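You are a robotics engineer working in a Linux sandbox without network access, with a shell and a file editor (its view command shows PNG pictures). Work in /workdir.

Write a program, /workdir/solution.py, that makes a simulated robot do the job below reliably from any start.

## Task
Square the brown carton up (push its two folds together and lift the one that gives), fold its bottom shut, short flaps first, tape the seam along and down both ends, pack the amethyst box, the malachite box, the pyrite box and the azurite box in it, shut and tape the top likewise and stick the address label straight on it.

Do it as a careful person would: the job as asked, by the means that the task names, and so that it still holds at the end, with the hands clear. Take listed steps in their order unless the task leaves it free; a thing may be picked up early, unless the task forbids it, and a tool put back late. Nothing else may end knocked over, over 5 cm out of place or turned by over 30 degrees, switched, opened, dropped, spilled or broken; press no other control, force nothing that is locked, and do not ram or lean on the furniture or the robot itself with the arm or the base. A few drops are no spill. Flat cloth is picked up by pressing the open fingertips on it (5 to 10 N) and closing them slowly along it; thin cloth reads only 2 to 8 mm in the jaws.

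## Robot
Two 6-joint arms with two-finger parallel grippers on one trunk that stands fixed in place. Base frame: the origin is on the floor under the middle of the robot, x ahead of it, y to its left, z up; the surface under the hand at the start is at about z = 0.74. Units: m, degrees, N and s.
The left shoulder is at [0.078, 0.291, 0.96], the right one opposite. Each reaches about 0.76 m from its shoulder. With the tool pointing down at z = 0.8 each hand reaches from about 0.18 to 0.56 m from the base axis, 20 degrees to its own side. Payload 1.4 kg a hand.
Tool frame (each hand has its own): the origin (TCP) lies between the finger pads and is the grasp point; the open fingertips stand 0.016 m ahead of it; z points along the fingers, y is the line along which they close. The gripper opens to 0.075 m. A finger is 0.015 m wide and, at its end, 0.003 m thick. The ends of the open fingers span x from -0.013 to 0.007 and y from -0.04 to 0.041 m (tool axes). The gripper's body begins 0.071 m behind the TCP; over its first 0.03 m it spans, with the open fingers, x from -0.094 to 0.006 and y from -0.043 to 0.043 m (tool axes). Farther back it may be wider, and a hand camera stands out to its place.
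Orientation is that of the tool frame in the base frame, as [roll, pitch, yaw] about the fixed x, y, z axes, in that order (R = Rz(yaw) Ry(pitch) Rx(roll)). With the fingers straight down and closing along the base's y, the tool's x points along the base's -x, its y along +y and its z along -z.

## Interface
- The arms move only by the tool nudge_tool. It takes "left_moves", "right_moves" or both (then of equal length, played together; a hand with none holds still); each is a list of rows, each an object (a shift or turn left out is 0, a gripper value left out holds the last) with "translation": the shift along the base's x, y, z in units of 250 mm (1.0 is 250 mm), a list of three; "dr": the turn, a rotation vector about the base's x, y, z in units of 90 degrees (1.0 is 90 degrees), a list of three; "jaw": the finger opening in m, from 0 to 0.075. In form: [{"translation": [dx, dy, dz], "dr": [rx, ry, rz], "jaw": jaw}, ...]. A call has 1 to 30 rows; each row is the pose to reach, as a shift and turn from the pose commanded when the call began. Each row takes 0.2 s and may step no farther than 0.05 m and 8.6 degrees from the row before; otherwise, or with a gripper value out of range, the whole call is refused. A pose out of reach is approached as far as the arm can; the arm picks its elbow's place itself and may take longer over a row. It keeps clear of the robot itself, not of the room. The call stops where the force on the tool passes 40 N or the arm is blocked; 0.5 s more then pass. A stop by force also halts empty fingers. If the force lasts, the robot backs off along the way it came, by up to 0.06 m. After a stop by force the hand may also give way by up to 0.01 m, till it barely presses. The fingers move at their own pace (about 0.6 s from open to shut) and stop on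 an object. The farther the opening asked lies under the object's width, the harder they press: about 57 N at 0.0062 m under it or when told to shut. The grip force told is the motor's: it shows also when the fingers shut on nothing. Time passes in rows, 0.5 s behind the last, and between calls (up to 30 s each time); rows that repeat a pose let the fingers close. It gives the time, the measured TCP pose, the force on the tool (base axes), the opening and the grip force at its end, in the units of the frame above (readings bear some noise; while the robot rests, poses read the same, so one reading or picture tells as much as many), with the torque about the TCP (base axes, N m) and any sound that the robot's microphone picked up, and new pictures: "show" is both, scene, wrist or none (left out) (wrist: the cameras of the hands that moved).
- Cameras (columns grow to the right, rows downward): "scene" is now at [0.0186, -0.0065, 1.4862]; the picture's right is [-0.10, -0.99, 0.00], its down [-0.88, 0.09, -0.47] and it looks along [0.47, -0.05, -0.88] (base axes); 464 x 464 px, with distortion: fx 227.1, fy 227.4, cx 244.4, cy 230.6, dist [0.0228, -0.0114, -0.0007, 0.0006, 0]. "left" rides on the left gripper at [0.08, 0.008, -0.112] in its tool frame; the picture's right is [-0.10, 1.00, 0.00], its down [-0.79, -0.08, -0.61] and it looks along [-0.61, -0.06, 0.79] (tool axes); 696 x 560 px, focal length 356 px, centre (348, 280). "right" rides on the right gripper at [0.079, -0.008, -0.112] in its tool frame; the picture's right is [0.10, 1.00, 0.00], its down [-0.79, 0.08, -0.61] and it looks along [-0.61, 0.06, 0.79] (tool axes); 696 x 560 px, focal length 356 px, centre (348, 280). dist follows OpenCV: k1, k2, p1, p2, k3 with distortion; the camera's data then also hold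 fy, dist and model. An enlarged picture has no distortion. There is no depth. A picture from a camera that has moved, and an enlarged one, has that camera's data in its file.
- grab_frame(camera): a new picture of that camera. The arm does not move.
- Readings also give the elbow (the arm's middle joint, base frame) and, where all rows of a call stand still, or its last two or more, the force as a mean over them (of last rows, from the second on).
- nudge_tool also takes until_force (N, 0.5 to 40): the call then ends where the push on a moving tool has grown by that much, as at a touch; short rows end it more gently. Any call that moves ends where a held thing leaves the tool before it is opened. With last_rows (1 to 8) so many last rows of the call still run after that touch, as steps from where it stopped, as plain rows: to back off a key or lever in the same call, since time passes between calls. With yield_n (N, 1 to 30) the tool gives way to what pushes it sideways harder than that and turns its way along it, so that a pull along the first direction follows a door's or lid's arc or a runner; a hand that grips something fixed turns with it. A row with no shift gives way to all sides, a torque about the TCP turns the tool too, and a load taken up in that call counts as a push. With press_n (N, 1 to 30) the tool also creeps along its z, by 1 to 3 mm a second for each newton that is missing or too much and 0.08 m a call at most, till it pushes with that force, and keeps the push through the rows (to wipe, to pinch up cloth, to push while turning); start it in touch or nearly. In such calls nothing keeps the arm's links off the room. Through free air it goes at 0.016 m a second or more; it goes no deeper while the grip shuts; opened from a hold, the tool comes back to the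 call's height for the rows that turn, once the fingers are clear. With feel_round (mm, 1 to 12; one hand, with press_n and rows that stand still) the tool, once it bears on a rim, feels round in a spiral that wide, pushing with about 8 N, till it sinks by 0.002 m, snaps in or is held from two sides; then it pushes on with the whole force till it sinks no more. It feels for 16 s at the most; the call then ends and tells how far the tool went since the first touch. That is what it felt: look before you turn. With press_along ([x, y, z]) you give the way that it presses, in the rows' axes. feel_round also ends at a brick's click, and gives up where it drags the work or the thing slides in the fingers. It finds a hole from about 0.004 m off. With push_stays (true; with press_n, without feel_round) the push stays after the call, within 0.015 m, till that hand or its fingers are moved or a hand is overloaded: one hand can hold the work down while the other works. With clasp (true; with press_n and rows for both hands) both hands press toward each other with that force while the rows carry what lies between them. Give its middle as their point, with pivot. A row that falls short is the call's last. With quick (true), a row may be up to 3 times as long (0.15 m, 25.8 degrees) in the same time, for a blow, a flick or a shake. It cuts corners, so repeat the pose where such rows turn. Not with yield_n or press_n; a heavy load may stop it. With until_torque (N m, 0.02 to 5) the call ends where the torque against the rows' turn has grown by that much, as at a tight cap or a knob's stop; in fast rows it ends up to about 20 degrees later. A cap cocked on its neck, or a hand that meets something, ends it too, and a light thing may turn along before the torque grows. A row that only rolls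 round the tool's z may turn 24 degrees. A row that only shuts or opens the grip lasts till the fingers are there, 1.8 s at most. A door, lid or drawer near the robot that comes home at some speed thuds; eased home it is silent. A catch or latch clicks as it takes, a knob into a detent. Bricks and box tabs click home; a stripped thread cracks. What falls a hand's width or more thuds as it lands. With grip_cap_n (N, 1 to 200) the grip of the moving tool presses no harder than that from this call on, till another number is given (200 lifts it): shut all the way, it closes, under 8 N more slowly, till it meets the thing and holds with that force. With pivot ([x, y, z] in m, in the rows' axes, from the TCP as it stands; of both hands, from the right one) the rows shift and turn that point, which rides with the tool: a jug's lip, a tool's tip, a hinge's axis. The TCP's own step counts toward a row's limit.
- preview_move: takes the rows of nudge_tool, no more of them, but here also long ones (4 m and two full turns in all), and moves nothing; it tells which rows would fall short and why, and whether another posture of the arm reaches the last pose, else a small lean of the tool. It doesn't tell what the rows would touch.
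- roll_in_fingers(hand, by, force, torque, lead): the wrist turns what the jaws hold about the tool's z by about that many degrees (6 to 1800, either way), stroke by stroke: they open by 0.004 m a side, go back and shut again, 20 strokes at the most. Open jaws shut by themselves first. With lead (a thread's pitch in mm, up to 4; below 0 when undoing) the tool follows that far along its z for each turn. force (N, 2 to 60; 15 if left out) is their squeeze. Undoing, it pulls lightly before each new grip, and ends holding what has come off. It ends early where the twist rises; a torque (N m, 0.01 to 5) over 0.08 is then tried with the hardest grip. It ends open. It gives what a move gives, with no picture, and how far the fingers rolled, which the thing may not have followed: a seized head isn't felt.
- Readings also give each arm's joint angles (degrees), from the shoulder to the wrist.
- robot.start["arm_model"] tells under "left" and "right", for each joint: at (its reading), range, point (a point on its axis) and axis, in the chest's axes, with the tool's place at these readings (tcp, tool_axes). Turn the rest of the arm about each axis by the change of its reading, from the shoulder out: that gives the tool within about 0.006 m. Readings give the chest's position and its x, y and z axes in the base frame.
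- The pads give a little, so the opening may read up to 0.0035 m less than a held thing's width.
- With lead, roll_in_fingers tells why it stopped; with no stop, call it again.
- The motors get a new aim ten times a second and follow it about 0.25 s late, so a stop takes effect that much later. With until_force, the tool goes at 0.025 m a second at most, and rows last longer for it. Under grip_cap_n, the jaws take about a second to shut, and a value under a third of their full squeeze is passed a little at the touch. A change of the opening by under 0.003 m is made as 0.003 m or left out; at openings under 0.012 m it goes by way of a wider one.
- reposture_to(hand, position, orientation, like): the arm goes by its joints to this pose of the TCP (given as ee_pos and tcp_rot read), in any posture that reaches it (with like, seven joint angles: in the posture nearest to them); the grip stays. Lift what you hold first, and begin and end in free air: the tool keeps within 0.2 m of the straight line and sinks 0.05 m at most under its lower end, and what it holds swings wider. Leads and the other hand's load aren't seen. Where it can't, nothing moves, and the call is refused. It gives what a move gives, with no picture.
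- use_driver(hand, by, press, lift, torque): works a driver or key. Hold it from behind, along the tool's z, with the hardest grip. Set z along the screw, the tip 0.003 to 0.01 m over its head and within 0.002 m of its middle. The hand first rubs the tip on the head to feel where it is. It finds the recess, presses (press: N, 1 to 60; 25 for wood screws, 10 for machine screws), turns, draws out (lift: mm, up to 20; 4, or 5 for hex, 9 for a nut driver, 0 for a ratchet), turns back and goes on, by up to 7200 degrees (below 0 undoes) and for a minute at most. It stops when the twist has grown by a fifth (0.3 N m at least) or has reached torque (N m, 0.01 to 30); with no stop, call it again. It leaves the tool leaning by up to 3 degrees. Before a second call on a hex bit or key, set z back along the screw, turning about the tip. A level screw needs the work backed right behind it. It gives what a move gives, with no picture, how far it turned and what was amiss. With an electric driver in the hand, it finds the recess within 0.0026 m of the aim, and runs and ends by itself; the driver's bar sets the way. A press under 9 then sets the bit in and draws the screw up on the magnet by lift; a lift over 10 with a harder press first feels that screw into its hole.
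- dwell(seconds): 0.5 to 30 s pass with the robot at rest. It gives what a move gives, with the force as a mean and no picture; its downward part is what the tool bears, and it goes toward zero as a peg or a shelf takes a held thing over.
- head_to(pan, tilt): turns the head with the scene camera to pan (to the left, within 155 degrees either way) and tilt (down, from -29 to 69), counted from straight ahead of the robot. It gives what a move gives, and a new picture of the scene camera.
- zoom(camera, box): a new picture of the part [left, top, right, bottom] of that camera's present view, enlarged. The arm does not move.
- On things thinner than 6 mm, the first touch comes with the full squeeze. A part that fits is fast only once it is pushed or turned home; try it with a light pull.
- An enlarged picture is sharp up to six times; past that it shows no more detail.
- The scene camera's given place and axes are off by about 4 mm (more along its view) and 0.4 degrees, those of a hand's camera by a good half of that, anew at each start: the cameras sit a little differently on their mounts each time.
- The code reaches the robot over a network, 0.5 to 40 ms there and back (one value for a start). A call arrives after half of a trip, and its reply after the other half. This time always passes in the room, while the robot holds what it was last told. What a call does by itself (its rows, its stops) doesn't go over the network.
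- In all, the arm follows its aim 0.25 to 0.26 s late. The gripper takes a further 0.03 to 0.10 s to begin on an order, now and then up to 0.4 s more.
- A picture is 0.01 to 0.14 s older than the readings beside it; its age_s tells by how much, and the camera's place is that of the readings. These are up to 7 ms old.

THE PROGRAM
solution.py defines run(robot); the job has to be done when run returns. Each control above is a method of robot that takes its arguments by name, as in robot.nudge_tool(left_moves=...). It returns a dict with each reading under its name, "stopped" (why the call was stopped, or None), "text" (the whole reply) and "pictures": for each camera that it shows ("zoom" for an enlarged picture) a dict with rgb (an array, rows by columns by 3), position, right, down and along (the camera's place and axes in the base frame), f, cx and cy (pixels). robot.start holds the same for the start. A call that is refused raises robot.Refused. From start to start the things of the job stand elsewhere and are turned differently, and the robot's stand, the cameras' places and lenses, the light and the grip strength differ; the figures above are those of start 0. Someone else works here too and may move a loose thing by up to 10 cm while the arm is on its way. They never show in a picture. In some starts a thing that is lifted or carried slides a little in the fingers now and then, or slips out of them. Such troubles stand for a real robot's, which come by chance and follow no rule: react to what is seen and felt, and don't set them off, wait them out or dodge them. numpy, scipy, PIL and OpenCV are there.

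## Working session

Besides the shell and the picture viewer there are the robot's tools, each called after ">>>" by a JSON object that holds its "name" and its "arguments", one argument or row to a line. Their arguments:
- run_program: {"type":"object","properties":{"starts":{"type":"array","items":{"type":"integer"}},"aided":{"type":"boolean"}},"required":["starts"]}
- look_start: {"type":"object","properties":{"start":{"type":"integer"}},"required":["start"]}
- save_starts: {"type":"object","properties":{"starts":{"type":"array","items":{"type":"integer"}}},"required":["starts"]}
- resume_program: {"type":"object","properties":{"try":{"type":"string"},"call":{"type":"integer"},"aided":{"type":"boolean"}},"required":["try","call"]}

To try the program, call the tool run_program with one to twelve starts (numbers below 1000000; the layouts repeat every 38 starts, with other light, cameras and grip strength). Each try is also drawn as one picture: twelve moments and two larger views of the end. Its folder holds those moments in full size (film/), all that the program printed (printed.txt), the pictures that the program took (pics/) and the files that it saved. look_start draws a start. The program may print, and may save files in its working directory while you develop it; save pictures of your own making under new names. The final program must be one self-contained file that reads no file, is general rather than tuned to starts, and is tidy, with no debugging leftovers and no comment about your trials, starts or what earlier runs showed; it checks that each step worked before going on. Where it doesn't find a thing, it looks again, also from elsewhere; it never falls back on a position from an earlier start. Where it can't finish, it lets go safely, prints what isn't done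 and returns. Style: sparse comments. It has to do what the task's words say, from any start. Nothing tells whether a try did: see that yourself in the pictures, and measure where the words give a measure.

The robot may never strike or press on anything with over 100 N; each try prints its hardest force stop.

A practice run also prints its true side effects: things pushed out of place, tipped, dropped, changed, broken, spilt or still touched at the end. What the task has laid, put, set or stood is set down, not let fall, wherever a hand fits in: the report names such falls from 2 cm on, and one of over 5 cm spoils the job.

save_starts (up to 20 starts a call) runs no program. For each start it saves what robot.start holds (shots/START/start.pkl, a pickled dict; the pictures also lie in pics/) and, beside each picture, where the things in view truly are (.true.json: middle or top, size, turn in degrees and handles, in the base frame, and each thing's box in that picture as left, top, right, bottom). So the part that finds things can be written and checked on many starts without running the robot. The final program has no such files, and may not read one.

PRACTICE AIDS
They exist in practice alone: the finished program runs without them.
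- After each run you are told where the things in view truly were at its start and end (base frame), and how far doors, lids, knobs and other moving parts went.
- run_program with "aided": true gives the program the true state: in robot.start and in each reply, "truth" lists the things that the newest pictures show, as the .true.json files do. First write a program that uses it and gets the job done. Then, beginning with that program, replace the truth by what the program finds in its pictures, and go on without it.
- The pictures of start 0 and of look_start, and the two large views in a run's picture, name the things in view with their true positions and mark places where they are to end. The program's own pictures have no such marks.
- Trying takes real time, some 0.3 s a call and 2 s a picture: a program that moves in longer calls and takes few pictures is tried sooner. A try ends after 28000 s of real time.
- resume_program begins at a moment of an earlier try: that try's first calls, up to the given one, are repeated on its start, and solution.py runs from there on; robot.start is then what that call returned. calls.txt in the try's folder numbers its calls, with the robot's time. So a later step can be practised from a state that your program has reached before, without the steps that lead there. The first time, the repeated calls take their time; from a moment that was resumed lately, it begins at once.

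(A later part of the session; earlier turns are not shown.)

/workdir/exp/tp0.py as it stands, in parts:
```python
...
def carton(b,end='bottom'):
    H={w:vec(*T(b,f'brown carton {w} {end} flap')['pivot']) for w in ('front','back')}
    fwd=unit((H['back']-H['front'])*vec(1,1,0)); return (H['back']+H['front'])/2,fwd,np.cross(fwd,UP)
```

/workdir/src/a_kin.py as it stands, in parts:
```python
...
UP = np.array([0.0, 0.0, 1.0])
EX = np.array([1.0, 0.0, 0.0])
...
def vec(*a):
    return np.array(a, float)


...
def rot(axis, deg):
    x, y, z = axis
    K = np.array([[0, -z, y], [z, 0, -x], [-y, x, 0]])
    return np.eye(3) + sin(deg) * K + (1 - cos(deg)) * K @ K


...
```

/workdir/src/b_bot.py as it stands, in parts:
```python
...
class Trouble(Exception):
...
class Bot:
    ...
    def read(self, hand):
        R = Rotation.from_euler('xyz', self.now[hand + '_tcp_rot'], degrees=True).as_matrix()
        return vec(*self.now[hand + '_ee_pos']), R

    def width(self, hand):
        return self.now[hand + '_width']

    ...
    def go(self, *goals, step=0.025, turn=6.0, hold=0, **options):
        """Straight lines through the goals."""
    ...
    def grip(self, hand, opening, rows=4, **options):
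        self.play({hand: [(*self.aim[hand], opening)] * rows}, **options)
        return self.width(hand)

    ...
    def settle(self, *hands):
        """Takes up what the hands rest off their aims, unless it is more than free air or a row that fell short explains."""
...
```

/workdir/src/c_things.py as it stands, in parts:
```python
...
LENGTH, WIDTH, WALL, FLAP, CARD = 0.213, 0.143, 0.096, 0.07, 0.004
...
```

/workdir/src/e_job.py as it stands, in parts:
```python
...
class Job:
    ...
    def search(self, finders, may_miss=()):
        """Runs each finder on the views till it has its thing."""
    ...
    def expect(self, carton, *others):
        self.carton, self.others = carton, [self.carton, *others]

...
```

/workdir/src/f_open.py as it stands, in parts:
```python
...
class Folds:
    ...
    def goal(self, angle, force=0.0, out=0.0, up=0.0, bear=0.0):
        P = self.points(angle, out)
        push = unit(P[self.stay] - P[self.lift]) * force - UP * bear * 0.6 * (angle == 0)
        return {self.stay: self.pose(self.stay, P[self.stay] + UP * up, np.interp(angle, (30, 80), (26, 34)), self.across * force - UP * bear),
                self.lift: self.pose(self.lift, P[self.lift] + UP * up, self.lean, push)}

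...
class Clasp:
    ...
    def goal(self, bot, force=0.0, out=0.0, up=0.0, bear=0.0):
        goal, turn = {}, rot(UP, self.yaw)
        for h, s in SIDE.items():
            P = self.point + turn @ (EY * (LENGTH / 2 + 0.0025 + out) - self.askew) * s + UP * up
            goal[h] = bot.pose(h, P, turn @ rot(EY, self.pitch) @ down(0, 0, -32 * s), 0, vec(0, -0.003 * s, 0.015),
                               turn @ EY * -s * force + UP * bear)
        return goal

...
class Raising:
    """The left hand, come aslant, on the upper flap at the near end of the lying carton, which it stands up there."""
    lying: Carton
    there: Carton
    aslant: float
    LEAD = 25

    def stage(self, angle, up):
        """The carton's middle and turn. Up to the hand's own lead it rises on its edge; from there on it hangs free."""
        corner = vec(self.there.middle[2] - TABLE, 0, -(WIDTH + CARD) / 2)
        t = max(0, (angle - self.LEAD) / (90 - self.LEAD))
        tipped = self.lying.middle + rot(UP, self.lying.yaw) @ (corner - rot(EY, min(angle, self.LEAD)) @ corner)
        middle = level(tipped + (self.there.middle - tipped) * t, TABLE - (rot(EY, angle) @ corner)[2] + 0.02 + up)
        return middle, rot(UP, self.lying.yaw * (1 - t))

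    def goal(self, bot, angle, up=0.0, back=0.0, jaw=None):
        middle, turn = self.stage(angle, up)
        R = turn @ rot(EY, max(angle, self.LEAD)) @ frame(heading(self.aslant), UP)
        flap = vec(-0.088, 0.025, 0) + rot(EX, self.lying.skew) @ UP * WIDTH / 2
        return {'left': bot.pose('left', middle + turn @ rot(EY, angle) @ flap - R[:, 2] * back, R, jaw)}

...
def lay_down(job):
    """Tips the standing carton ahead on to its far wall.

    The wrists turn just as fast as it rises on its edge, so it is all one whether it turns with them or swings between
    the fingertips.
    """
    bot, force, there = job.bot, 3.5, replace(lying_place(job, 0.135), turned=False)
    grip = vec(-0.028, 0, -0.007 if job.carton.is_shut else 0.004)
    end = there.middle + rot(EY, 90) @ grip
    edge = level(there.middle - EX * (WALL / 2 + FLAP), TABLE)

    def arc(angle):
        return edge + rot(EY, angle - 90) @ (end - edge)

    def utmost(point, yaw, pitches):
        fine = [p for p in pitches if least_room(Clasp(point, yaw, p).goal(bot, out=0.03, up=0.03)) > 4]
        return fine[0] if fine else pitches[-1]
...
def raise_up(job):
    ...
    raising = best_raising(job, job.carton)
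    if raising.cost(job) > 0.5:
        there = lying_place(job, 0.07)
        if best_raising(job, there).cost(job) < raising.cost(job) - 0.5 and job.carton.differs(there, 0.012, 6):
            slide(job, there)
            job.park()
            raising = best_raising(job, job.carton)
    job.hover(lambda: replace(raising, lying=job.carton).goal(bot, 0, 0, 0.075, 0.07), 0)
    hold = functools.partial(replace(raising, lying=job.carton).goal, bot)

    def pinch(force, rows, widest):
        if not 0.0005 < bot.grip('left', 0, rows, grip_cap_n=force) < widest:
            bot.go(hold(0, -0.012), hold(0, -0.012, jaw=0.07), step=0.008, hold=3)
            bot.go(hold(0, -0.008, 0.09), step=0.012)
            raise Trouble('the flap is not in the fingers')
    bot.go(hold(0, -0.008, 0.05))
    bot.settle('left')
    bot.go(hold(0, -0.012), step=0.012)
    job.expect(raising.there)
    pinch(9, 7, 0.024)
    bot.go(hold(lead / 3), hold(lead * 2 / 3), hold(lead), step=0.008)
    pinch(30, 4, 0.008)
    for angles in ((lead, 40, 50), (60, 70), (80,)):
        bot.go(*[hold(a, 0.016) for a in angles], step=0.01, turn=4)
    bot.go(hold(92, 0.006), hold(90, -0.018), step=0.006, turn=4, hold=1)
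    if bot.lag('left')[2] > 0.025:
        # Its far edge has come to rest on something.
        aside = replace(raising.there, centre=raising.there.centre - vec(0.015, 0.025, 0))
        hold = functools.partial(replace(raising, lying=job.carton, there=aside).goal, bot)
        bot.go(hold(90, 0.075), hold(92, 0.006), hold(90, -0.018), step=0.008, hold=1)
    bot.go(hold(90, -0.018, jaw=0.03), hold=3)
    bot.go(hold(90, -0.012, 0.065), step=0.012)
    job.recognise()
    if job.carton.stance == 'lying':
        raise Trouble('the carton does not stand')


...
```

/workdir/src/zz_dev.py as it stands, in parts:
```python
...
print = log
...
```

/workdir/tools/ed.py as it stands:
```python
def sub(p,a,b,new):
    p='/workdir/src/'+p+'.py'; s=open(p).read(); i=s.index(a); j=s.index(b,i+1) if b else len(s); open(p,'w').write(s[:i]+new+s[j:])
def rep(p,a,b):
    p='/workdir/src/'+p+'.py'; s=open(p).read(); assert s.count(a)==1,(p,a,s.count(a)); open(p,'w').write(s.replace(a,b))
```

View /tmp/m.png

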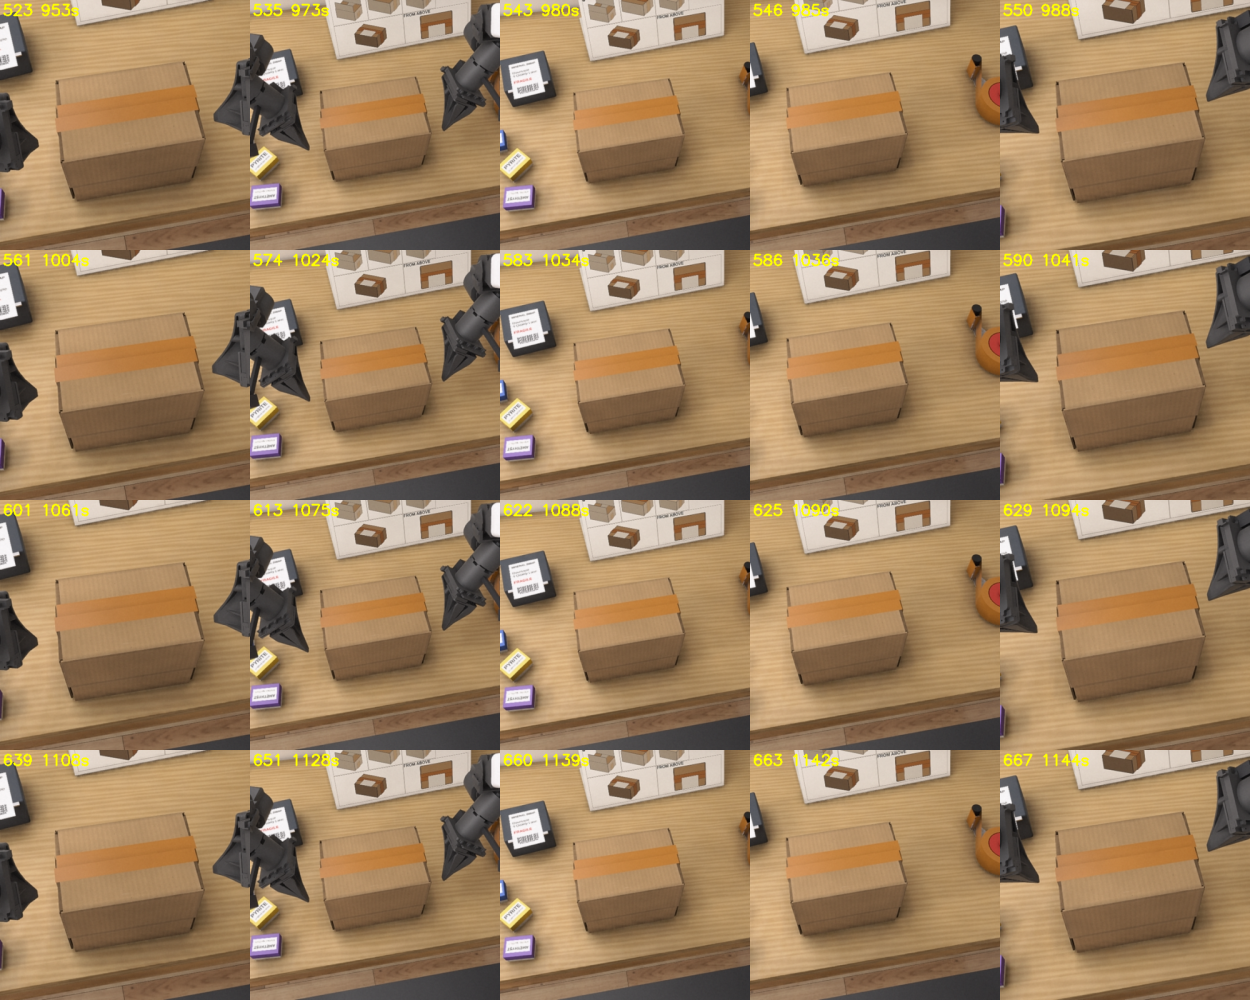

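```bash
cd /workdir; awk '$2>925 && $2<1000' runs/110_start102/calls.txt | cut -c1-150; sed -n 60,75p runs/111_start102/log.txt | cut -c1-200; grep -n "lay_down" runs/111_start102/moves.txt | cut -c1-200
```

```text
500 925.6 s nudge_tool
501 926.3 s nudge_tool
502 926.4 s zoom
503 927.5 s nudge_tool
504 928.2 s nudge_tool
505 929.8 s nudge_tool
506 931.1 s nudge_tool
507 932.6 s nudge_tool
508 933.6 s nudge_tool
509 933.6 s zoom
510 935.3 s nudge_tool
511 936.0 s nudge_tool
512 936.0 s zoom
513 937.1 s nudge_tool
514 937.9 s nudge_tool
515 939.6 s nudge_tool
516 943.6 s nudge_tool
517 944.5 s nudge_tool
518 945.9 s nudge_tool
519 947.4 s nudge_tool
520 949.0 s nudge_tool
521 950.5 s nudge_tool
522 952.0 s nudge_tool
523 953.0 s nudge_tool
524 953.0 s zoom
525 953.2 s zoom
526 959.2 s nudge_tool
527 960.7 s nudge_tool
528 962.0 s nudge_tool
529 962.8 s nudge_tool
530 964.3 s nudge_tool
531 967.9 s nudge_tool
532 968.6 s nudge_tool
533 968.6 s zoom
534 968.8 s zoom
535 973.3 s nudge_tool
536 973.3 s zoom
537 973.4 s zoom
538 973.4 s zoom
539 977.6 s nudge_tool
540 978.3 s nudge_tool
541 978.3 s zoom
542 979.4 s nudge_tool
543 980.2 s nudge_tool
544 981.7 s nudge_tool
545 983.0 s nudge_tool
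546 984.6 s nudge_tool
547 985.5 s nudge_tool
548 985.6 s zoom
549 987.3 s nudge_tool
550 988.0 s nudge_tool
551 988.1 s zoom
552 989.2 s nudge_tool
553 990.9 s nudge_tool
554 994.9 s nudge_tool
555 995.8 s nudge_tool
556 997.2 s nudge_tool
557 998.7 s nudge_tool
  588 see recognise<lay_down<turn_up ly[367 -67] y-2 s0 sc0.31 err[43 -1] C[321 -69 814] y88 t0 W90 B96/?/91/89 T-0/0/?/0
  588 see recognise<lay_down<turn_up ly[324 -66] y-2 s0 sc0.67 err[-1 -0] C[321 -69 814] y88 t0 W90 B96/?/91/89 T-0/0/?/0
  588 see recognise<lay_down<turn_up bo[271 -67] y-1 s0 sc0.31 err[-53 -1] C[321 -69 814] y88 t0 W90 B96/?/91/89 T-0/0/?/0
  588 see recognise<lay_down<turn_up up[293 -60] y-2 s0 sc0.29 err[-31 6] C[321 -69 814] y88 t0 W90 B96/?/91/89 T-0/0/?/0
  597 see hover<take_by_ends<slide<r ly[324 -66] y-2 s0 sc0.67 err[-1 -0] C[321 -69 814] y88 t0 W90 B96/?/91/89 T-0/0/?/0
  605 see slide<raise_up<turn_uprigh ly[393 -65] y-1 s0 sc0.65 err[-1 -1] C[391 -68 814] y89 t0 W90 B96/?/91/89 T-0/0/?/0
  614 see hover<raise_up<turn_uprigh ly[394 -66] y-1 s0 sc0.62 err[-0 -1] C[391 -68 814] y89 t0 W90 B?/?/91/89 T-0/0/1/0
  640 see recognise<raise_up<turn_up up[380 -78] y-1 s0 sc0.56 err[-0 -1] C[378 -80 791] y89 t89 W? B?/96/91/89 T-0/0/1/1
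== 10 pack t=639.9
  645 see hover<take_by_ends<slide<s up[380 -78] y-1 s0 sc0.54 err[-0 -1] C[378 -80 791] y89 t89 W90 B96/96/?/? T-0/0/1/1
  654 see slide<straighten<pack up[368 -68] y31 s0 sc0.47 err[1 -2] C[364 -70 791] y121 t89 W90 B95/96/?/? T-0/0/1/1
  658 see look_round<pack up[368 -68] y31 s0 sc0.49 err  y121 t89 W? B?/?/?/? T?/?/1/?
   take malachite Grip(hand='left', turn=0, lean=0, side=0.0, depth=0.006) [-3 -10 -5] 0.83 [1 1 1]
   stow 0.52 [-1 14 -3] 1
   at [-37 -24 788]
   at [-38 -25 786]
238:572 take_by_ends<lay_down<turn_upr l[340 46 856] e[0 -2 3] w0 r[334 -214 852] e[0 1 -0] w0   C[358 -86 859] y89 t90 W90 B97/98/91/89 T-0/0/?/? 
239:572 settle<take_by_ends<lay_down<t l[339 48 851] e[-1 -1 -1] w0   C[358 -86 859] y89 t90 W90 B97/98/91/89 T-0/0/?/? 
240:574 take_by_ends<lay_down<turn_upr l[336 27 852] e[-2 14 -13] w0 r[335 -193 853] e[4 -8 -5] w0   C[358 -84 859] y89 t90 W90 B97/98/91/89 T-0/0/?/? 
241:578 lay_down<turn_upright l[292 39 900] e[-3 8 -5] w0 r[290 -182 900] e[-4 -10 -4] w0   C[310 -71 877] y89 t66 W90 B97/98/91/89 T-0/0/?/? 
242:579 lay_down<turn_upright l[291 39 891] e[-5 7 -2] w0 r[291 -182 890] e[-4 -9 -2] w0   C[308 -71 874] y89 t70 W90 B97/98/91/89 T-0/0/?/? 
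243:581 lay_down<turn_upright l[321 39 885] e[-5 8 -2] w0 r[320 -181 885] e[-5 -9 -2] w0   C[334 -70 874] y89 t59 W90 B97/98/91/89 T-0/0/?/? 
244:582 lay_down<turn_upright l[357 39 867] e[-3 8 -3] w0 r[356 -180 869] e[-3 -9 -1] w0   C[372 -70 867] y89 t43 W90 B97/98/91/89 T-0/0/?/? 
245:584 lay_down<turn_upright l[391 38 855] e[-4 8 -6] w0 r[395 -180 856] e[-1 -10 -5] w0   C[396 -70 829] y89 t45 W90 B96/96/?/89 T-0/0/?/0 
246:585 lay_down<turn_upright l[370 39 838] e[-1 9 -3] w0 r[369 -180 839] e[-2 -9 -2] w0   C[375 -70 828] y88 t31 W90 B96/96/91/89 T-0/0/?/? 
247:587 let_go<lay_down<turn_upright l[368 63 833] e[-2 -4 -4] w0 r[370 -204 837] e[0 3 -0] w0   C[321 -69 814] y88 t0 W90 B96/96/91/89 T-0/0/?/? 
248:588 let_go<lay_down<turn_upright l[367 75 862] e[-2 -2 -5] w0 r[370 -215 864] e[0 2 -3] w0   C[321 -69 814] y88 t0 W90 B96/96/91/89 T-0/0/?/? 
```

```bash
cd /workdir; cat tools/build.py | head -40; python3 - <<'E'
exec(open('tools/ed.py').read())
rep('f_open',"""    aslant: float
    LEAD = 25
""","""    aslant: float
    overlap: float = 0.028
    LEAD = 25
""")
rep('f_open',"""        flap = vec(-0.088, 0.025, 0) + rot(EX, self.lying.skew) @ UP * WIDTH / 2
""","""        flap = vec(np.interp(angle, (self.LEAD, 90), (self.overlap, 0.028)) - 0.118, 0.025, 0) + rot(EX, self.lying.skew) @ UP * WIDTH / 2
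""")
sub('f_open',"""    hold = functools.partial(replace(raising, lying=job.carton).goal, bot)

    def pinch(force, rows, widest):""","""    for angles in ((lead, 40, 50)""","""    raising = replace(raising, lying=job.carton)

    def hold(*where, **how):
        return raising.goal(bot, *where, **how)

    def check_pinch(widest):
        if not 0.0005 < bot.width('left') < widest:
            bot.go(hold(0, -0.012), hold(0, -0.012, jaw=0.07), step=0.008, hold=3)
            bot.go(hold(0, -0.008, 0.09), step=0.012)
            raise Trouble('the flap is not in the fingers')
    bot.go(hold(0, -0.008, 0.05))
    bot.settle('left')
    job.expect(raising.there)
    # Where the hand comes too far over the flap, its edge jams the roots of the fingers.
    for overlap in (0.028, 0.016, 0.005):
        raising = replace(raising, overlap=overlap + 0.007 * (job.attempt % 2))
        bot.go(hold(0, -0.012, jaw=0.07), step=0.012, hold=2)
        if bot.grip('left', 0, 7, grip_cap_n=9) < 0.024:
            break
    check_pinch(0.024)
    bot.go(hold(lead / 3), hold(lead * 2 / 3), hold(lead), step=0.008)
    bot.grip('left', 0, 4, grip_cap_n=30)
    check_pinch(0.008)
""")
rep('f_open',"""        aside = replace(raising.there, centre=raising.there.centre - vec(0.015, 0.025, 0))
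        hold = functools.partial(replace(raising, lying=job.carton, there=aside).goal, bot)
""","""        raising = replace(raising, there=replace(raising.there, centre=raising.there.centre - vec(0.015, 0.025, 0)))
""")
E
cat tools/ed.py; sed -n '/^def raise_up/,/^def stand_up/p' src/f_open.py
```

```text
#!/usr/bin/env python3
# build.py            final program;   build.py dev [python lines...]   with the dev hooks
import sys,glob,re
dev=len(sys.argv)>1
parts=[f for f in sorted(glob.glob('/workdir/src/*.py')) if dev or 'zz_' not in f]
s=''.join(open(f).read() for f in parts)+''.join(a+'\n' for a in sys.argv[2:])
if not dev: s=re.sub(r"\n *print\('   .*","",s)
compile(s,'solution.py','exec')
open('/workdir/solution.py','w').write(s)
print('built',len(s.splitlines()),'lines')
def sub(p,a,b,new):
    p='/workdir/src/'+p+'.py'; s=open(p).read(); i=s.index(a); j=s.index(b,i+1) if b else len(s); open(p,'w').write(s[:i]+new+s[j:])
def rep(p,a,b):
    p='/workdir/src/'+p+'.py'; s=open(p).read(); assert s.count(a)==1,(p,a,s.count(a)); open(p,'w').write(s.replace(a,b))
def raise_up(job):
    """Stands the lying carton on its far end."""
    bot, lead = job.bot, Raising.LEAD
    raising = best_raising(job, job.carton)
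    if raising.cost(job) > 0.5:
        there = lying_place(job, 0.07)
        if best_raising(job, there).cost(job) < raising.cost(job) - 0.5 and job.carton.differs(there, 0.012, 6):
            slide(job, there)
            job.park()
            raising = best_raising(job, job.carton)
    job.hover(lambda: replace(raising, lying=job.carton).goal(bot, 0, 0, 0.075, 0.07), 0)
    raising = replace(raising, lying=job.carton)

    def hold(*where, **how):
        return raising.goal(bot, *where, **how)

    def check_pinch(widest):
        if not 0.0005 < bot.width('left') < widest:
            bot.go(hold(0, -0.012), hold(0, -0.012, jaw=0.07), step=0.008, hold=3)
            bot.go(hold(0, -0.008, 0.09), step=0.012)
            raise Trouble('the flap is not in the fingers')
    bot.go(hold(0, -0.008, 0.05))
    bot.settle('left')
    job.expect(raising.there)
    # Where the hand comes too far over the flap, its edge jams the roots of the fingers.
    for overlap in (0.028, 0.016, 0.005):
        raising = replace(raising, overlap=overlap + 0.007 * (job.attempt % 2))
        bot.go(hold(0, -0.012, jaw=0.07), step=0.012, hold=2)
        if bot.grip('left', 0, 7, grip_cap_n=9) < 0.024:
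            break
    check_pinch(0.024)
    bot.go(hold(lead / 3), hold(lead * 2 / 3), hold(lead), step=0.008)
    bot.grip('left', 0, 4, grip_cap_n=30)
    check_pinch(0.008)
    for angles in ((lead, 40, 50), (60, 70), (80,)):
        bot.go(*[hold(a, 0.016) for a in angles], step=0.01, turn=4)
    bot.go(hold(92, 0.006), hold(90, -0.018), step=0.006, turn=4, hold=1)
    if bot.lag('left')[2] > 0.025:
        # Its far edge has come to rest on something.
        raising = replace(raising, there=replace(raising.there, centre=raising.there.centre - vec(0.015, 0.025, 0)))
        bot.go(hold(90, 0.075), hold(92, 0.006), hold(90, -0.018), step=0.008, hold=1)
    bot.go(hold(90, -0.018, jaw=0.03), hold=3)
    bot.go(hold(90, -0.012, 0.065), step=0.012)
    job.recognise()
    if job.carton.stance == 'lying':
        raise Trouble('the carton does not stand')


def stand_up(job):
```

```bash
cd /workdir; python3 tools/build.py dev "LAST=4"
```

```text
built 2647 lines
```

>>> {"name": "resume_program", "arguments": {
  "try": "111_start100",
  "call": 100,
  "aided": true
}}

```text
start 100: the program ran to its end; ended at 269 s after 39 calls; force stops 0; side effects: none; picture: runs/113_start100/film.png
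truly, at the start (base frame, m): brown carton middle [0.407, -0.127, 0.742], turned -84.0 degrees; amethyst box middle [0.248, 0.316, 0.757], turned -72.0 degrees; brown carton inside top [0.366, -0.131, 0.813], turned -84.0 degrees; malachite box middle [0.256, 0.211, 0.757], turned 106.0 degrees; pyrite box middle [0.358, 0.106, 0.757], turned 151.0 degrees; azurite box middle [0.251, 0.088, 0.757], turned 54.0 degrees; address label middle [0.516, 0.072, 0.815], turned -72.0 degrees; brown carton left bottom flap middle [0.324, -0.1, 0.748], turned to 0.0 degrees (shut 90.0, open 0.0); brown carton front bottom flap middle [0.324, -0.136, 0.742], turned to 0.0 degrees (shut 90.0, open 0.0); brown carton left wall middle [0.404, -0.092, 0.748], turned to 2.0 degrees (shut 90.0, open 0.0); label feeder middle [0.54, 0.08, 0.777], turned -72.0 degrees; brown carton back bottom flap middle [0.339, -0.275, 0.751], turned to 0.0 degrees (shut 90.0, open 0.0); brown carton left top flap middle [0.483, -0.083, 0.748], turned to 0.0 degrees (shut 90.0, open 0.0); brown carton front top flap middle [0.491, -0.118, 0.742], turned to 0.0 degrees (shut 90.0, open 0.0); brown carton back wall middle [0.423, -0.266, 0.751], turned to 178.0 degrees (shut 90.0, open 0.0); brown carton back top flap middle [0.506, -0.257, 0.751], turned to 0.0 degrees (shut 90.0, open 0.0)
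truly, at the end (base frame, m): brown carton middle [0.294, -0.108, 0.859], turned -89.0 degrees; amethyst box middle [0.248, 0.316, 0.757], turned -72.0 degrees; brown carton inside top [0.366, -0.107, 0.901], turned -89.0 degrees; malachite box middle [0.256, 0.211, 0.757], turned 106.0 degrees; pyrite box middle [0.48, 0.215, 0.757], turned 178.0 degrees; azurite box middle [0.367, 0.215, 0.757], turned -2.0 degrees; address label middle [0.516, 0.072, 0.815], turned -72.0 degrees; brown carton left wall middle [0.364, -0.003, 0.859], turned to 87.4 degrees (shut 90.0, open 0.0); brown carton right wall middle [0.368, -0.217, 0.859], turned to 87.4 degrees (shut 90.0, open 0.0); brown carton right bottom flap middle [0.368, -0.217, 0.939], turned to -0.0 degrees (shut 90.0, open 0.0); brown carton left bottom flap middle [0.364, -0.003, 0.939], turned to 0.0 degrees (shut 90.0, open 0.0); brown carton left top flap middle [0.364, -0.004, 0.779], turned to 0.7 degrees (shut 90.0, open 0.0); brown carton right top flap middle [0.368, -0.217, 0.779], turned to -0.0 degrees (shut 90.0, open 0.0); brown carton back wall middle [0.438, -0.112, 0.859], turned to 92.6 degrees (shut 90.0, open 0.0); brown carton back bottom flap middle [0.438, -0.112, 0.943], turned to -0.8 degrees (shut 90.0, open 0.0); brown carton front bottom flap middle [0.295, -0.108, 0.943], turned to 1.1 degrees (shut 90.0, open 0.0)
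truly, parts that move: brown carton left bottom flap turns from 90 (shut) to 0 (open) degrees: 0 at the start, 0 to 0 on the way, 0 at the end; brown carton front bottom flap turns from 90 (shut) to 0 (open) degrees: 0 at the start, 0 to 1.1 on the way, 1.1 at the end; brown carton left wall turns from 90 (shut) to 0 (open) degrees: 2 at the start, 2 to 135 on the way, 87.4 at the end; brown carton back bottom flap turns from 90 (shut) to 0 (open) degrees: 0 at the start, -6.3 to 3.7 on the way, -0.8 at the end; brown carton left top flap turns from 90 (shut) to 0 (open) degrees: 0 at the start, 0 to 2.7 on the way, 0.7 at the end; brown carton front top flap turns from 90 (shut) to 0 (open) degrees: 0 at the start, 0 to 1.3 on the way, 1.3 at the end; brown carton back wall turns from 90 (shut) to 0 (open) degrees: 178 at the start, 45 to 178 on the way, 92.6 at the end; brown carton back top flap turns from 90 (shut) to 0 (open) degrees: 0 at the start, 0 to 0.1 on the way, 0.1 at the end
```

```bash
cd /workdir; cat runs/113_start100/log.txt | cut -c1-180; grep raise_up runs/113_start100/moves.txt | cut -c1-140 | head -24; python3 tools/build.py dev "LAST=10" "FORCE='111_start102/ck_09.pkl'"
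```

```text
resumed /workdir/runs/112_start100/ck_03.pkl
== 3 stand_up t=195.3
  200 see rated<hover<take_by_ends<s ly[330 -39] y12 s-3 sc0.64 err[-0 -3] C[328 -38 814] y-78 t0 W92 B0/-0/?/0 T1/-0/?/0
  210 see rated<slide<raise_up<stand ly[393 -127] y-1 s0 sc0.63 err[-1 -0] C[392 -129 814] y-91 t0 W91 B0/-0/?/0 T1/-0/?/?
  222 see rated<hover<raise_up<stand ly[393 -128] y-1 s0 sc0.56 err[-1 -0] C[392 -129 814] y-91 t0 W91 B0/-0/0/0 T1/?/?/0
  254 see rated<recognise<raise_up<s bo[372 -143] y-1 s-3 sc0.56 err[3 -3] C[368 -143 859] y-91 t90 W87 B0/-0/1/-1 T1/?/?/0
  260 see rated<hover<take_by_ends<s bo[372 -143] y-1 s-3 sc0.55 err[2 -2] C[368 -143 859] y-91 t90 W87 B0/-0/1/-1 T1/-0/?/?
  269 see rated<slide<straighten<sta bo[370 -111] y1 s-3 sc0.58 err[2 -3] C[366 -110 859] y-89 t90 W87 B0/-0/1/-1 T1/-0/?/?
end 268.6 C[366 -110 859] y-89 t90 W87 B0/-0/1/-1 T1/-0/?/?
202 take_by_ends<slide<raise_up<st l[306 90 814] e[-0 -1 0] w0 r[363 -167 815] e[2 1 1] w0   C[328 -38 814] y-78 t0 W92 B0/-0/?/0 T1/-0/?/0 
204 take_by_ends<slide<raise_up<st l[308 72 812] e[-10 14 -12] w0 r[355 -150 811] e[4 -11 -6] w0   C[330 -39 814] y-78 t0 W92 B0/-0/0/0 T1/-
207 slide<raise_up<stand_up l[397 -18 812] e[-2 14 -11] w0 r[394 -240 811] e[-1 -9 -6] w0   C[392 -128 815] y-91 t1 W91 B0/-0/?/0 T1/-0/0/? 
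209 let_go<slide<raise_up<stand_up l[396 7 809] e[-2 -1 -4] w0 r[397 -267 811] e[-1 0 -2] w0   C[392 -129 814] y-91 t0 W91 B0/-0/0/? T1/-0/?
210 let_go<slide<raise_up<stand_up l[394 17 837] e[-3 -0 -7] w0 r[395 -278 839] e[-3 -1 -5] w0   C[392 -129 814] y-91 t0 W91 B0/-0/?/0 T1/-0
215 travel<travel<park<raise_up<st l[143 499 929] e[-1 -1 -1] w0 r[148 -490 930] e[0 -0 -1] w0   C[392 -129 814] y-91 t0 W? B?/-0/0/0 T?/-0/
221 travel<travel<hover<raise_up<s l[260 -44 927] e[-2 -2 2] w70   C[392 -129 814] y-91 t0 W91 B0/-0/0/0 T1/?/?/0 
222 settle<hover<raise_up<stand_up l[261 -43 923] e[-0 -0 -2] w70   C[392 -129 814] y-91 t0 W91 B0/-0/0/0 T1/?/?/0 
223 raise_up<stand_up l[274 -60 907] e[-1 2 -3] w70   C[392 -129 814] y-91 t0 W91 B0/-0/0/0 T1/?/?/0 
224 settle<raise_up<stand_up l[275 -63 909] e[0 -1 -1] w70   C[392 -129 814] y-91 t0 W91 B0/-0/0/0 T1/?/?/0 
226 raise_up<stand_up l[302 -102 894] e[-1 -0 1] w70   C[392 -129 814] y-91 t0 W91 B0/-0/0/0 T1/?/?/0 
231 grip<raise_up<stand_up l[304 -105 900] e[1 -3 7] w34   C[390 -129 815] y-91 t1 W90 B0/-0/1/4 T1/?/?/0 
232 raise_up<stand_up l[292 -104 893] e[1 -3 -0] w70   C[392 -130 814] y-91 t0 W90 B0/-0/1/2 T1/?/?/0 
238 grip<raise_up<stand_up l[294 -107 911] e[3 -6 17] w15   C[393 -132 814] y-91 t0 W88 B0/-0/1/-6 T1/?/?/0 
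241 raise_up<stand_up l[370 -106 983] e[-2 -3 -2] w3   C[425 -130 856] y-95 t24 W87 B0/-0/1/-3 T1/?/?/0 
243 grip<raise_up<stand_up l[371 -106 984] e[-2 -4 -1] w3   C[426 -130 856] y-96 t24 W87 B0/-0/1/-3 T1/?/?/0 
245 raise_up<stand_up l[400 -111 1026] e[-2 1 -8] w3   C[400 -125 892] y-94 t51 W87 B0/-0/1/-2 T1/?/?/0 
247 raise_up<stand_up l[424 -117 1019] e[-1 1 -6] w3   C[384 -130 897] y-93 t71 W87 B0/-0/1/-2 T1/?/?/0 
248 raise_up<stand_up l[435 -121 1003] e[0 1 -5] w3   C[378 -135 892] y-92 t81 W87 B0/-0/1/-2 T1/?/?/0 
251 raise_up<stand_up l[442 -126 958] e[1 -1 8] w3   C[370 -142 861] y-91 t92 W87 B0/-0/1/-1 T1/?/?/0 
252 raise_up<stand_up l[441 -126 954] e[-0 -1 4] w30   C[368 -143 859] y-91 t90 W87 B0/-0/1/-1 T1/?/?/0 
254 raise_up<stand_up l[442 -76 992] e[0 -2 -5] w30   C[368 -143 859] y-91 t90 W87 B0/-0/1/-1 T1/?/?/0 
built 2648 lines
```

>>> {"name": "resume_program", "arguments": {
  "try": "110_start102",
  "call": 509,
  "aided": true
}}

```text
start 102: the program ran to its end; ended at 1358 s after 303 calls; force stops 0; side effects: none; picture: runs/114_start102/film.png
truly, at the start (base frame, m): brown carton middle [0.464, -0.06, 0.742], turned -118.0 degrees; amethyst box middle [0.31, 0.19, 0.757], turned 86.0 degrees; brown carton inside top [0.427, -0.041, 0.813], turned -118.0 degrees; malachite box middle [0.365, 0.312, 0.757], turned -3.0 degrees; pyrite box middle [0.436, 0.116, 0.757], turned -78.0 degrees; azurite box middle [0.462, 0.255, 0.757], turned -83.0 degrees; address label middle [0.606, 0.159, 0.815], turned -82.0 degrees; brown carton back bottom flap middle [0.325, -0.145, 0.751], turned to 0.0 degrees (shut 90.0, open 0.0); brown carton front bottom flap middle [0.39, -0.021, 0.742], turned to 0.0 degrees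 (shut 90.0, open 0.0); brown carton left bottom flap middle [0.41, 0.008, 0.748], turned to 0.0 degrees (shut 90.0, open 0.0); brown carton back wall middle [0.399, -0.184, 0.751], turned to 178.0 degrees (shut 90.0, open 0.0); brown carton left wall middle [0.48, -0.029, 0.748], turned to 2.0 degrees (shut 90.0, open 0.0); brown carton back top flap middle [0.473, -0.223, 0.751], turned to 0.0 degrees (shut 90.0, open 0.0); brown carton front top flap middle [0.538, -0.099, 0.742], turned to 0.0 degrees (shut 90.0, open 0.0); brown carton left top flap middle [0.551, -0.066, 0.748], turned to 0.0 degrees (shut 90.0, open 0.0); label feeder middle [0.632, 0.162, 0.777], turned -82.0 degrees
truly, at the end (base frame, m): brown carton middle [0.469, -0.071, 0.859], turned 91.0 degrees; amethyst box middle [0.31, 0.19, 0.757], turned 86.0 degrees; brown carton inside top [0.397, -0.071, 0.901], turned 91.0 degrees; malachite box middle [0.365, 0.312, 0.757], turned -3.0 degrees; pyrite box middle [0.393, 0.2, 0.757], turned -48.0 degrees; azurite box middle [0.462, 0.255, 0.757], turned -83.0 degrees; address label middle [0.606, 0.159, 0.815], turned -82.0 degrees; red tape gun middle [0.426, -0.486, 0.769], turned 42.0 degrees; brown carton left wall middle [0.398, -0.176, 0.859], turned to 88.0 degrees (shut 90.0, open 0.0)
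truly, parts that move: brown carton back bottom flap turns from 90 (shut) to 0 (open) degrees: 0 at the start, -7.9 to 88.5 on the way, 87.7 at the end; brown carton front bottom flap turns from 90 (shut) to 0 (open) degrees: 0 at the start, 0 to 91 on the way, 90.3 at the end; brown carton left bottom flap turns from 90 (shut) to 0 (open) degrees: 0 at the start, 0 to 160.8 on the way, 97.2 at the end; brown carton back wall turns from 90 (shut) to 0 (open) degrees: 178 at the start, 45 to 178 on the way, 92 at the end; brown carton left wall turns from 90 (shut) to 0 (open) degrees: 2 at the start, 2 to 135 on the way, 88 at the end; brown carton back top flap turns from 90 (shut) to 0 (open) degrees: 0 at the start, -3.2 to 3.8 on the way, 2 at the end; brown carton front top flap turns from 90 (shut) to 0 (open) degrees: 0 at the start, -2.3 to 6.3 on the way, -1 at the end; brown carton left top flap turns from 90 (shut) to 0 (open) degrees: 0 at the start, 0 to 0 on the way, -0 at the end
```

```bash
cd /workdir; grep -E "lay_down" runs/114_start102/moves.txt | cut -c1-150 | head -30; head -12 runs/114_start102/log.txt | cut -c1-170
```

```text
956 take_by_ends<lay_down<turn_upr l[348 71 852] e[-0 0 -1] w0 r[347 -193 853] e[-0 -0 -0] w0   C[369 -66 859] y90 t90 W88 B97/98/90/88 T-0/0/?/? 
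958 take_by_ends<lay_down<turn_upr l[347 49 851] e[-2 14 -13] w0 r[346 -171 852] e[1 -9 -6] w0   C[369 -62 859] y89 t90 W88 B97/98/90/88 T-0/0/?/? 
962 lay_down<turn_upright l[290 42 897] e[-5 11 -8] w0 r[289 -179 901] e[-5 -8 -4] w0   C[310 -68 879] y90 t71 W88 B97/98/90/88 T-0/0/?/? 
963 lay_down<turn_upright l[293 41 888] e[-3 9 -5] w0 r[291 -180 892] e[-4 -7 -0] w0   C[312 -70 872] y90 t75 W88 B97/98/90/88 T-0/0/?/? 
964 lay_down<turn_upright l[323 41 879] e[-3 10 -8] w0 r[321 -179 883] e[-5 -7 -4] w0   C[343 -69 867] y90 t83 W88 B97/98/90/88 T-0/0/?/? 
966 lay_down<turn_upright l[355 41 867] e[-4 10 -3] w0 r[354 -179 868] e[-5 -7 -2] w0   C[376 -69 859] y90 t90 W88 B97/98/90/88 T-0/0/?/? 
968 lay_down<turn_upright l[391 39 859] e[-4 9 -2] w0 r[390 -179 860] e[-5 -9 -1] w0   C[408 -70 859] y91 t90 W88 B97/98/90/88 T-0/0/?/? 
969 lay_down<turn_upright l[373 40 837] e[2 10 -4] w0 r[371 -179 837] e[-0 -8 -3] w0   C[398 -70 859] y91 t90 W88 B97/98/?/88 T-0/0/?/2 
971 let_go<lay_down<turn_upright l[370 65 832] e[0 -2 -5] w0 r[368 -207 836] e[-2 0 -1] w0   C[398 -70 859] y91 t90 W88 B97/98/?/88 T-0/0/?/2 
972 let_go<lay_down<turn_upright l[368 76 861] e[-2 -1 -5] w0 r[368 -216 864] e[-2 1 -3] w0   C[398 -70 859] y91 t90 W88 B97/98/90/88 T-0/0/?/? 
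1010 take_by_ends<lay_down<turn_upr l[345 65 852] e[-1 -1 -1] w0 r[348 -200 853] e[-1 -2 -0] w0   C[368 -70 859] y91 t90 W88 B97/98/90/88 T-0/0/?/? 
1012 take_by_ends<lay_down<turn_upr l[343 43 854] e[-3 12 -10] w0 r[349 -177 852] e[3 -10 -6] w0   C[368 -67 859] y90 t90 W88 B97/98/90/88 T-0/0/?/? 
1016 lay_down<turn_upright l[290 41 896] e[-6 10 -9] w0 r[290 -181 898] e[-4 -9 -6] w0   C[310 -70 875] y90 t74 W88 B97/98/90/88 T-0/0/?/? 
1016 lay_down<turn_upright l[291 41 889] e[-5 9 -4] w0 r[292 -181 888] e[-2 -8 -4] w0   C[312 -70 871] y90 t80 W88 B97/98/90/88 T-0/0/?/? 
1018 lay_down<turn_upright l[322 40 881] e[-4 9 -6] w0 r[323 -180 881] e[-2 -8 -6] w0   C[344 -70 865] y90 t85 W88 B97/98/90/88 T-0/0/?/? 
1019 lay_down<turn_upright l[353 40 867] e[-7 10 -3] w0 r[353 -179 867] e[-5 -8 -3] w0   C[372 -69 859] y90 t90 W88 B97/98/90/88 T-0/0/?/? 
1021 lay_down<turn_upright l[389 40 861] e[-6 10 -1] w0 r[390 -178 858] e[-5 -8 -3] w0   C[406 -69 859] y90 t90 W88 B97/98/90/88 T-0/0/?/? 
1022 lay_down<turn_upright l[374 39 839] e[3 8 -2] w0 r[370 -180 836] e[-0 -9 -4] w0   C[396 -71 859] y90 t90 W88 B97/98/?/88 T-0/0/?/2 
1024 let_go<lay_down<turn_upright l[369 64 834] e[-1 -3 -2] w0 r[367 -207 834] e[-3 0 -3] w0   C[396 -71 859] y90 t90 W88 B97/98/?/88 T-0/0/?/2 
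1025 let_go<lay_down<turn_upright l[368 77 863] e[-2 0 -4] w0 r[367 -217 863] e[-2 -0 -4] w0   C[396 -71 859] y90 t90 W88 B97/98/90/88 T-0/0/?/? 
1062 take_by_ends<lay_down<turn_upr l[350 71 854] e[1 4 1] w0 r[346 -197 854] e[-1 -1 1] w0   C[369 -69 859] y89 t90 W88 B97/98/90/88 T-0/0/?/? 
1063 settle<take_by_ends<lay_down<t l[347 67 853] e[-2 -1 -0] w0   C[369 -69 859] y89 t90 W88 B97/98/90/88 T-0/0/?/? 
1065 take_by_ends<lay_down<turn_upr l[344 46 852] e[-5 13 -12] w0 r[345 -175 852] e[1 -10 -6] w0   C[370 -66 859] y89 t90 W88 B97/98/90/88 T-0/0/?/? 
1069 lay_down<turn_upright l[289 42 897] e[-6 10 -8] w0 r[290 -179 899] e[-3 -8 -5] w0   C[314 -69 876] y90 t72 W88 B97/98/90/88 T-0/0/?/? 
1070 lay_down<turn_upright l[292 41 887] e[-4 9 -5] w0 r[292 -180 889] e[-2 -7 -3] w0   C[317 -70 871] y90 t80 W88 B97/98/90/88 T-0/0/?/? 
1071 lay_down<turn_upright l[320 41 879] e[-6 10 -8] w0 r[321 -179 883] e[-4 -7 -4] w0   C[347 -69 865] y90 t85 W88 B97/98/90/88 T-0/0/?/? 
1073 lay_down<turn_upright l[352 41 867] e[-7 10 -3] w0 r[355 -178 868] e[-4 -7 -1] w0   C[378 -68 859] y91 t90 W88 B97/98/90/88 T-0/0/?/? 
1074 lay_down<turn_upright l[388 40 859] e[-7 10 -2] w0 r[390 -178 859] e[-5 -8 -2] w0   C[411 -69 859] y91 t90 W88 B97/98/90/88 T-0/0/?/? 
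1076 lay_down<turn_upright l[369 39 840] e[-3 9 -1] w0 r[370 -179 837] e[-0 -9 -3] w0   C[398 -70 859] y91 t90 W88 B97/98/?/88 T-0/0/?/3 
1077 let_go<lay_down<turn_upright l[367 64 833] e[-3 -3 -4] w0 r[369 -204 836] e[-1 3 -1] w0   C[398 -70 859] y91 t90 W88 B97/98/?/88 T-0/0/?/2 
  945 see rated<recognise<recover bo[373 -61] y-0 s0 sc0.46 err  y90 t90 W88 B97/?/?/? T-0/?/?/?
  945 see rated<recognise<recover bo[373 -62] y-1 s0 sc0.47 err  y90 t90 W88 B97/?/?/? T-0/?/?/?
  945 see rated<recognise<recover bo[345 -65] y1 s0 sc0.30 err  y90 t90 W88 B97/?/?/? T-0/?/?/?
== 9 turn_upright t=950.2
  955 see rated<hover<take_by_ends<l bo[373 -61] y-0 s0 sc0.46 err[1 2] C[369 -66 859] y90 t90 W88 B97/98/90/88 T-0/0/?/?
  972 see rated<recognise<lay_down<t ly[389 -65] y1 s0 sc0.29 err[-12 1] C[398 -70 859] y91 t90 W88 B97/98/90/88 T-0/0/?/?
  972 see rated<recognise<lay_down<t ly[442 -63] y1 s0 sc0.41 err[40 4] C[398 -70 859] y91 t90 W88 B97/98/90/88 T-0/0/?/?
  972 see rated<recognise<lay_down<t bo[403 -65] y0 s0 sc0.49 err[2 2] C[398 -70 859] y91 t90 W88 B97/98/90/88 T-0/0/?/?
  972 see rated<recognise<lay_down<t up[403 -66] y-1 s0 sc0.39 err[2 1] C[398 -70 859] y91 t90 W88 B97/98/90/88 T-0/0/?/?
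  TROUBLE: the carton did not tip over
  988 see rated<recognise<recover bo[403 -64] y1 s0 sc0.44 err  y91 t90 W88 B?/?/?/? T?/?/?/?
  988 see rated<recognise<recover bo[403 -65] y0 s0 sc0.48 err  y91 t90 W88 B?/?/?/? T?/?/?/?
```

```bash
cd /workdir; grep -h -E "lay_down<turn_upright" runs/109_start*/moves.txt runs/108_start*/moves.txt | awk '{print $0}' | grep -v let_go | python3 -c "
import sys,re
rows=[l for l in sys.stdin]
out=[];cur=[];last=None
for l in rows:
    t=int(l.split()[0]); m=re.search(r' t(\d+) ',l); z=re.search(r'C\[\S+ \S+ (\d+)',l)
    if last is None or abs(t-last)>8:
        if cur: out.append(cur)
        cur=[]
    cur.append((m[1] if m else '?')+('@'+z[1] if z and len(cur)==0 else '')); last=t
out.append(cur)
for c in out: print(' '.join(c))
"
```

```text
16@864 16 16 16 10 0
4@869 1 1 3 4 0
6@864 6 7 9 7 0
8@865 7 6 5 5 0 64 66 62 49 29 0
40@851 45 28 38 56 78
6@862 6 6 6 6 0
68@877 72 62 46 57 76
26@870 26 24 10 6 0
18@871 13 15 10 6 0
17@858 25 26 30 48 38
6@861 4 9 6 3 0 25 29 32 39 57 80
59@878 61 49 14 20 0
33@864 37 8 9 8 0
3@868 3 7 7 6 0
22@864 26 29 29 43 31
3@865 5 10 10 5 0
13@867 14 14 13 14 0
5@866 4 4 4 3 0
36@859 40 10 10 7 0
```

```bash
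cd /workdir; python3 - <<'E'
exec(open('tools/ed.py').read())
rep('f_open',"""    grip = vec(-0.028, 0, -0.007 if job.carton.is_shut else 0.004)
""","""    grip = vec(-0.028, 0, -0.007 if job.carton.is_shut else 0.004) - vec(0.008, 0, 0.008) * (job.attempt % 3)
""")
E
python3 tools/build.py dev "LAST=10" "FORCE='111_start102/ck_09.pkl'" "ATTEMPTS=3"
```

```text
built 2649 lines
```

>>> {"name": "resume_program", "arguments": {
  "try": "110_start102",
  "call": 509,
  "aided": true
}}

```text
start 102: the program ran to its end; ended at 1099 s after 113 calls; force stops 0; side effects: none; picture: runs/115_start102/film.png
truly, at the start (base frame, m): brown carton middle [0.464, -0.06, 0.742], turned -118.0 degrees; amethyst box middle [0.31, 0.19, 0.757], turned 86.0 degrees; brown carton inside top [0.427, -0.041, 0.813], turned -118.0 degrees; malachite box middle [0.365, 0.312, 0.757], turned -3.0 degrees; pyrite box middle [0.436, 0.116, 0.757], turned -78.0 degrees; azurite box middle [0.462, 0.255, 0.757], turned -83.0 degrees; address label middle [0.606, 0.159, 0.815], turned -82.0 degrees; brown carton back bottom flap middle [0.325, -0.145, 0.751], turned to 0.0 degrees (shut 90.0, open 0.0); brown carton front bottom flap middle [0.39, -0.021, 0.742], turned to 0.0 degrees (shut 90.0, open 0.0); brown carton left bottom flap middle [0.41, 0.008, 0.748], turned to 0.0 degrees (shut 90.0, open 0.0); brown carton back wall middle [0.399, -0.184, 0.751], turned to 178.0 degrees (shut 90.0, open 0.0); brown carton left wall middle [0.48, -0.029, 0.748], turned to 2.0 degrees (shut 90.0, open 0.0); brown carton back top flap middle [0.473, -0.223, 0.751], turned to 0.0 degrees (shut 90.0, open 0.0); brown carton front top flap middle [0.538, -0.099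, 0.742], turned to 0.0 degrees (shut 90.0, open 0.0); brown carton left top flap middle [0.551, -0.066, 0.748], turned to 0.0 degrees (shut 90.0, open 0.0); label feeder middle [0.632, 0.162, 0.777], turned -82.0 degrees
truly, at the end (base frame, m): brown carton middle [0.468, -0.074, 0.859], turned 90.0 degrees; amethyst box middle [0.31, 0.19, 0.757], turned 86.0 degrees; brown carton inside top [0.396, -0.074, 0.901], turned 90.0 degrees; malachite box middle [0.365, 0.312, 0.757], turned -3.0 degrees; pyrite box middle [0.393, 0.2, 0.757], turned -48.0 degrees; azurite box middle [0.462, 0.255, 0.757], turned -83.0 degrees; address label middle [0.606, 0.159, 0.815], turned -82.0 degrees; red tape gun middle [0.426, -0.486, 0.769], turned 42.0 degrees; brown carton left wall middle [0.396, -0.179, 0.859], turned to 88.0 degrees (shut 90.0, open 0.0)
truly, parts that move: brown carton back bottom flap turns from 90 (shut) to 0 (open) degrees: 0 at the start, 0 to 87.9 on the way, 87.8 at the end; brown carton front bottom flap turns from 90 (shut) to 0 (open) degrees: 0 at the start, 0 to 90.5 on the way, 90.4 at the end; brown carton left bottom flap turns from 90 (shut) to 0 (open) degrees: 0 at the start, 0 to 97.4 on the way, 97.3 at the end; brown carton back wall turns from 90 (shut) to 0 (open) degrees: 178 at the start, 92 to 178 on the way, 92 at the end; brown carton left wall turns from 90 (shut) to 0 (open) degrees: 2 at the start, 2 to 88 on the way, 88 at the end; brown carton back top flap turns from 90 (shut) to 0 (open) degrees: 0 at the start, 0 to 2.3 on the way, 1.6 at the end; brown carton front top flap turns from 90 (shut) to 0 (open) degrees: 0 at the start, 0 to 0 on the way, 0 at the end; brown carton left top flap turns from 90 (shut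) to 0 (open) degrees: 0 at the start, 0 to 0 on the way, -0 at the end
```

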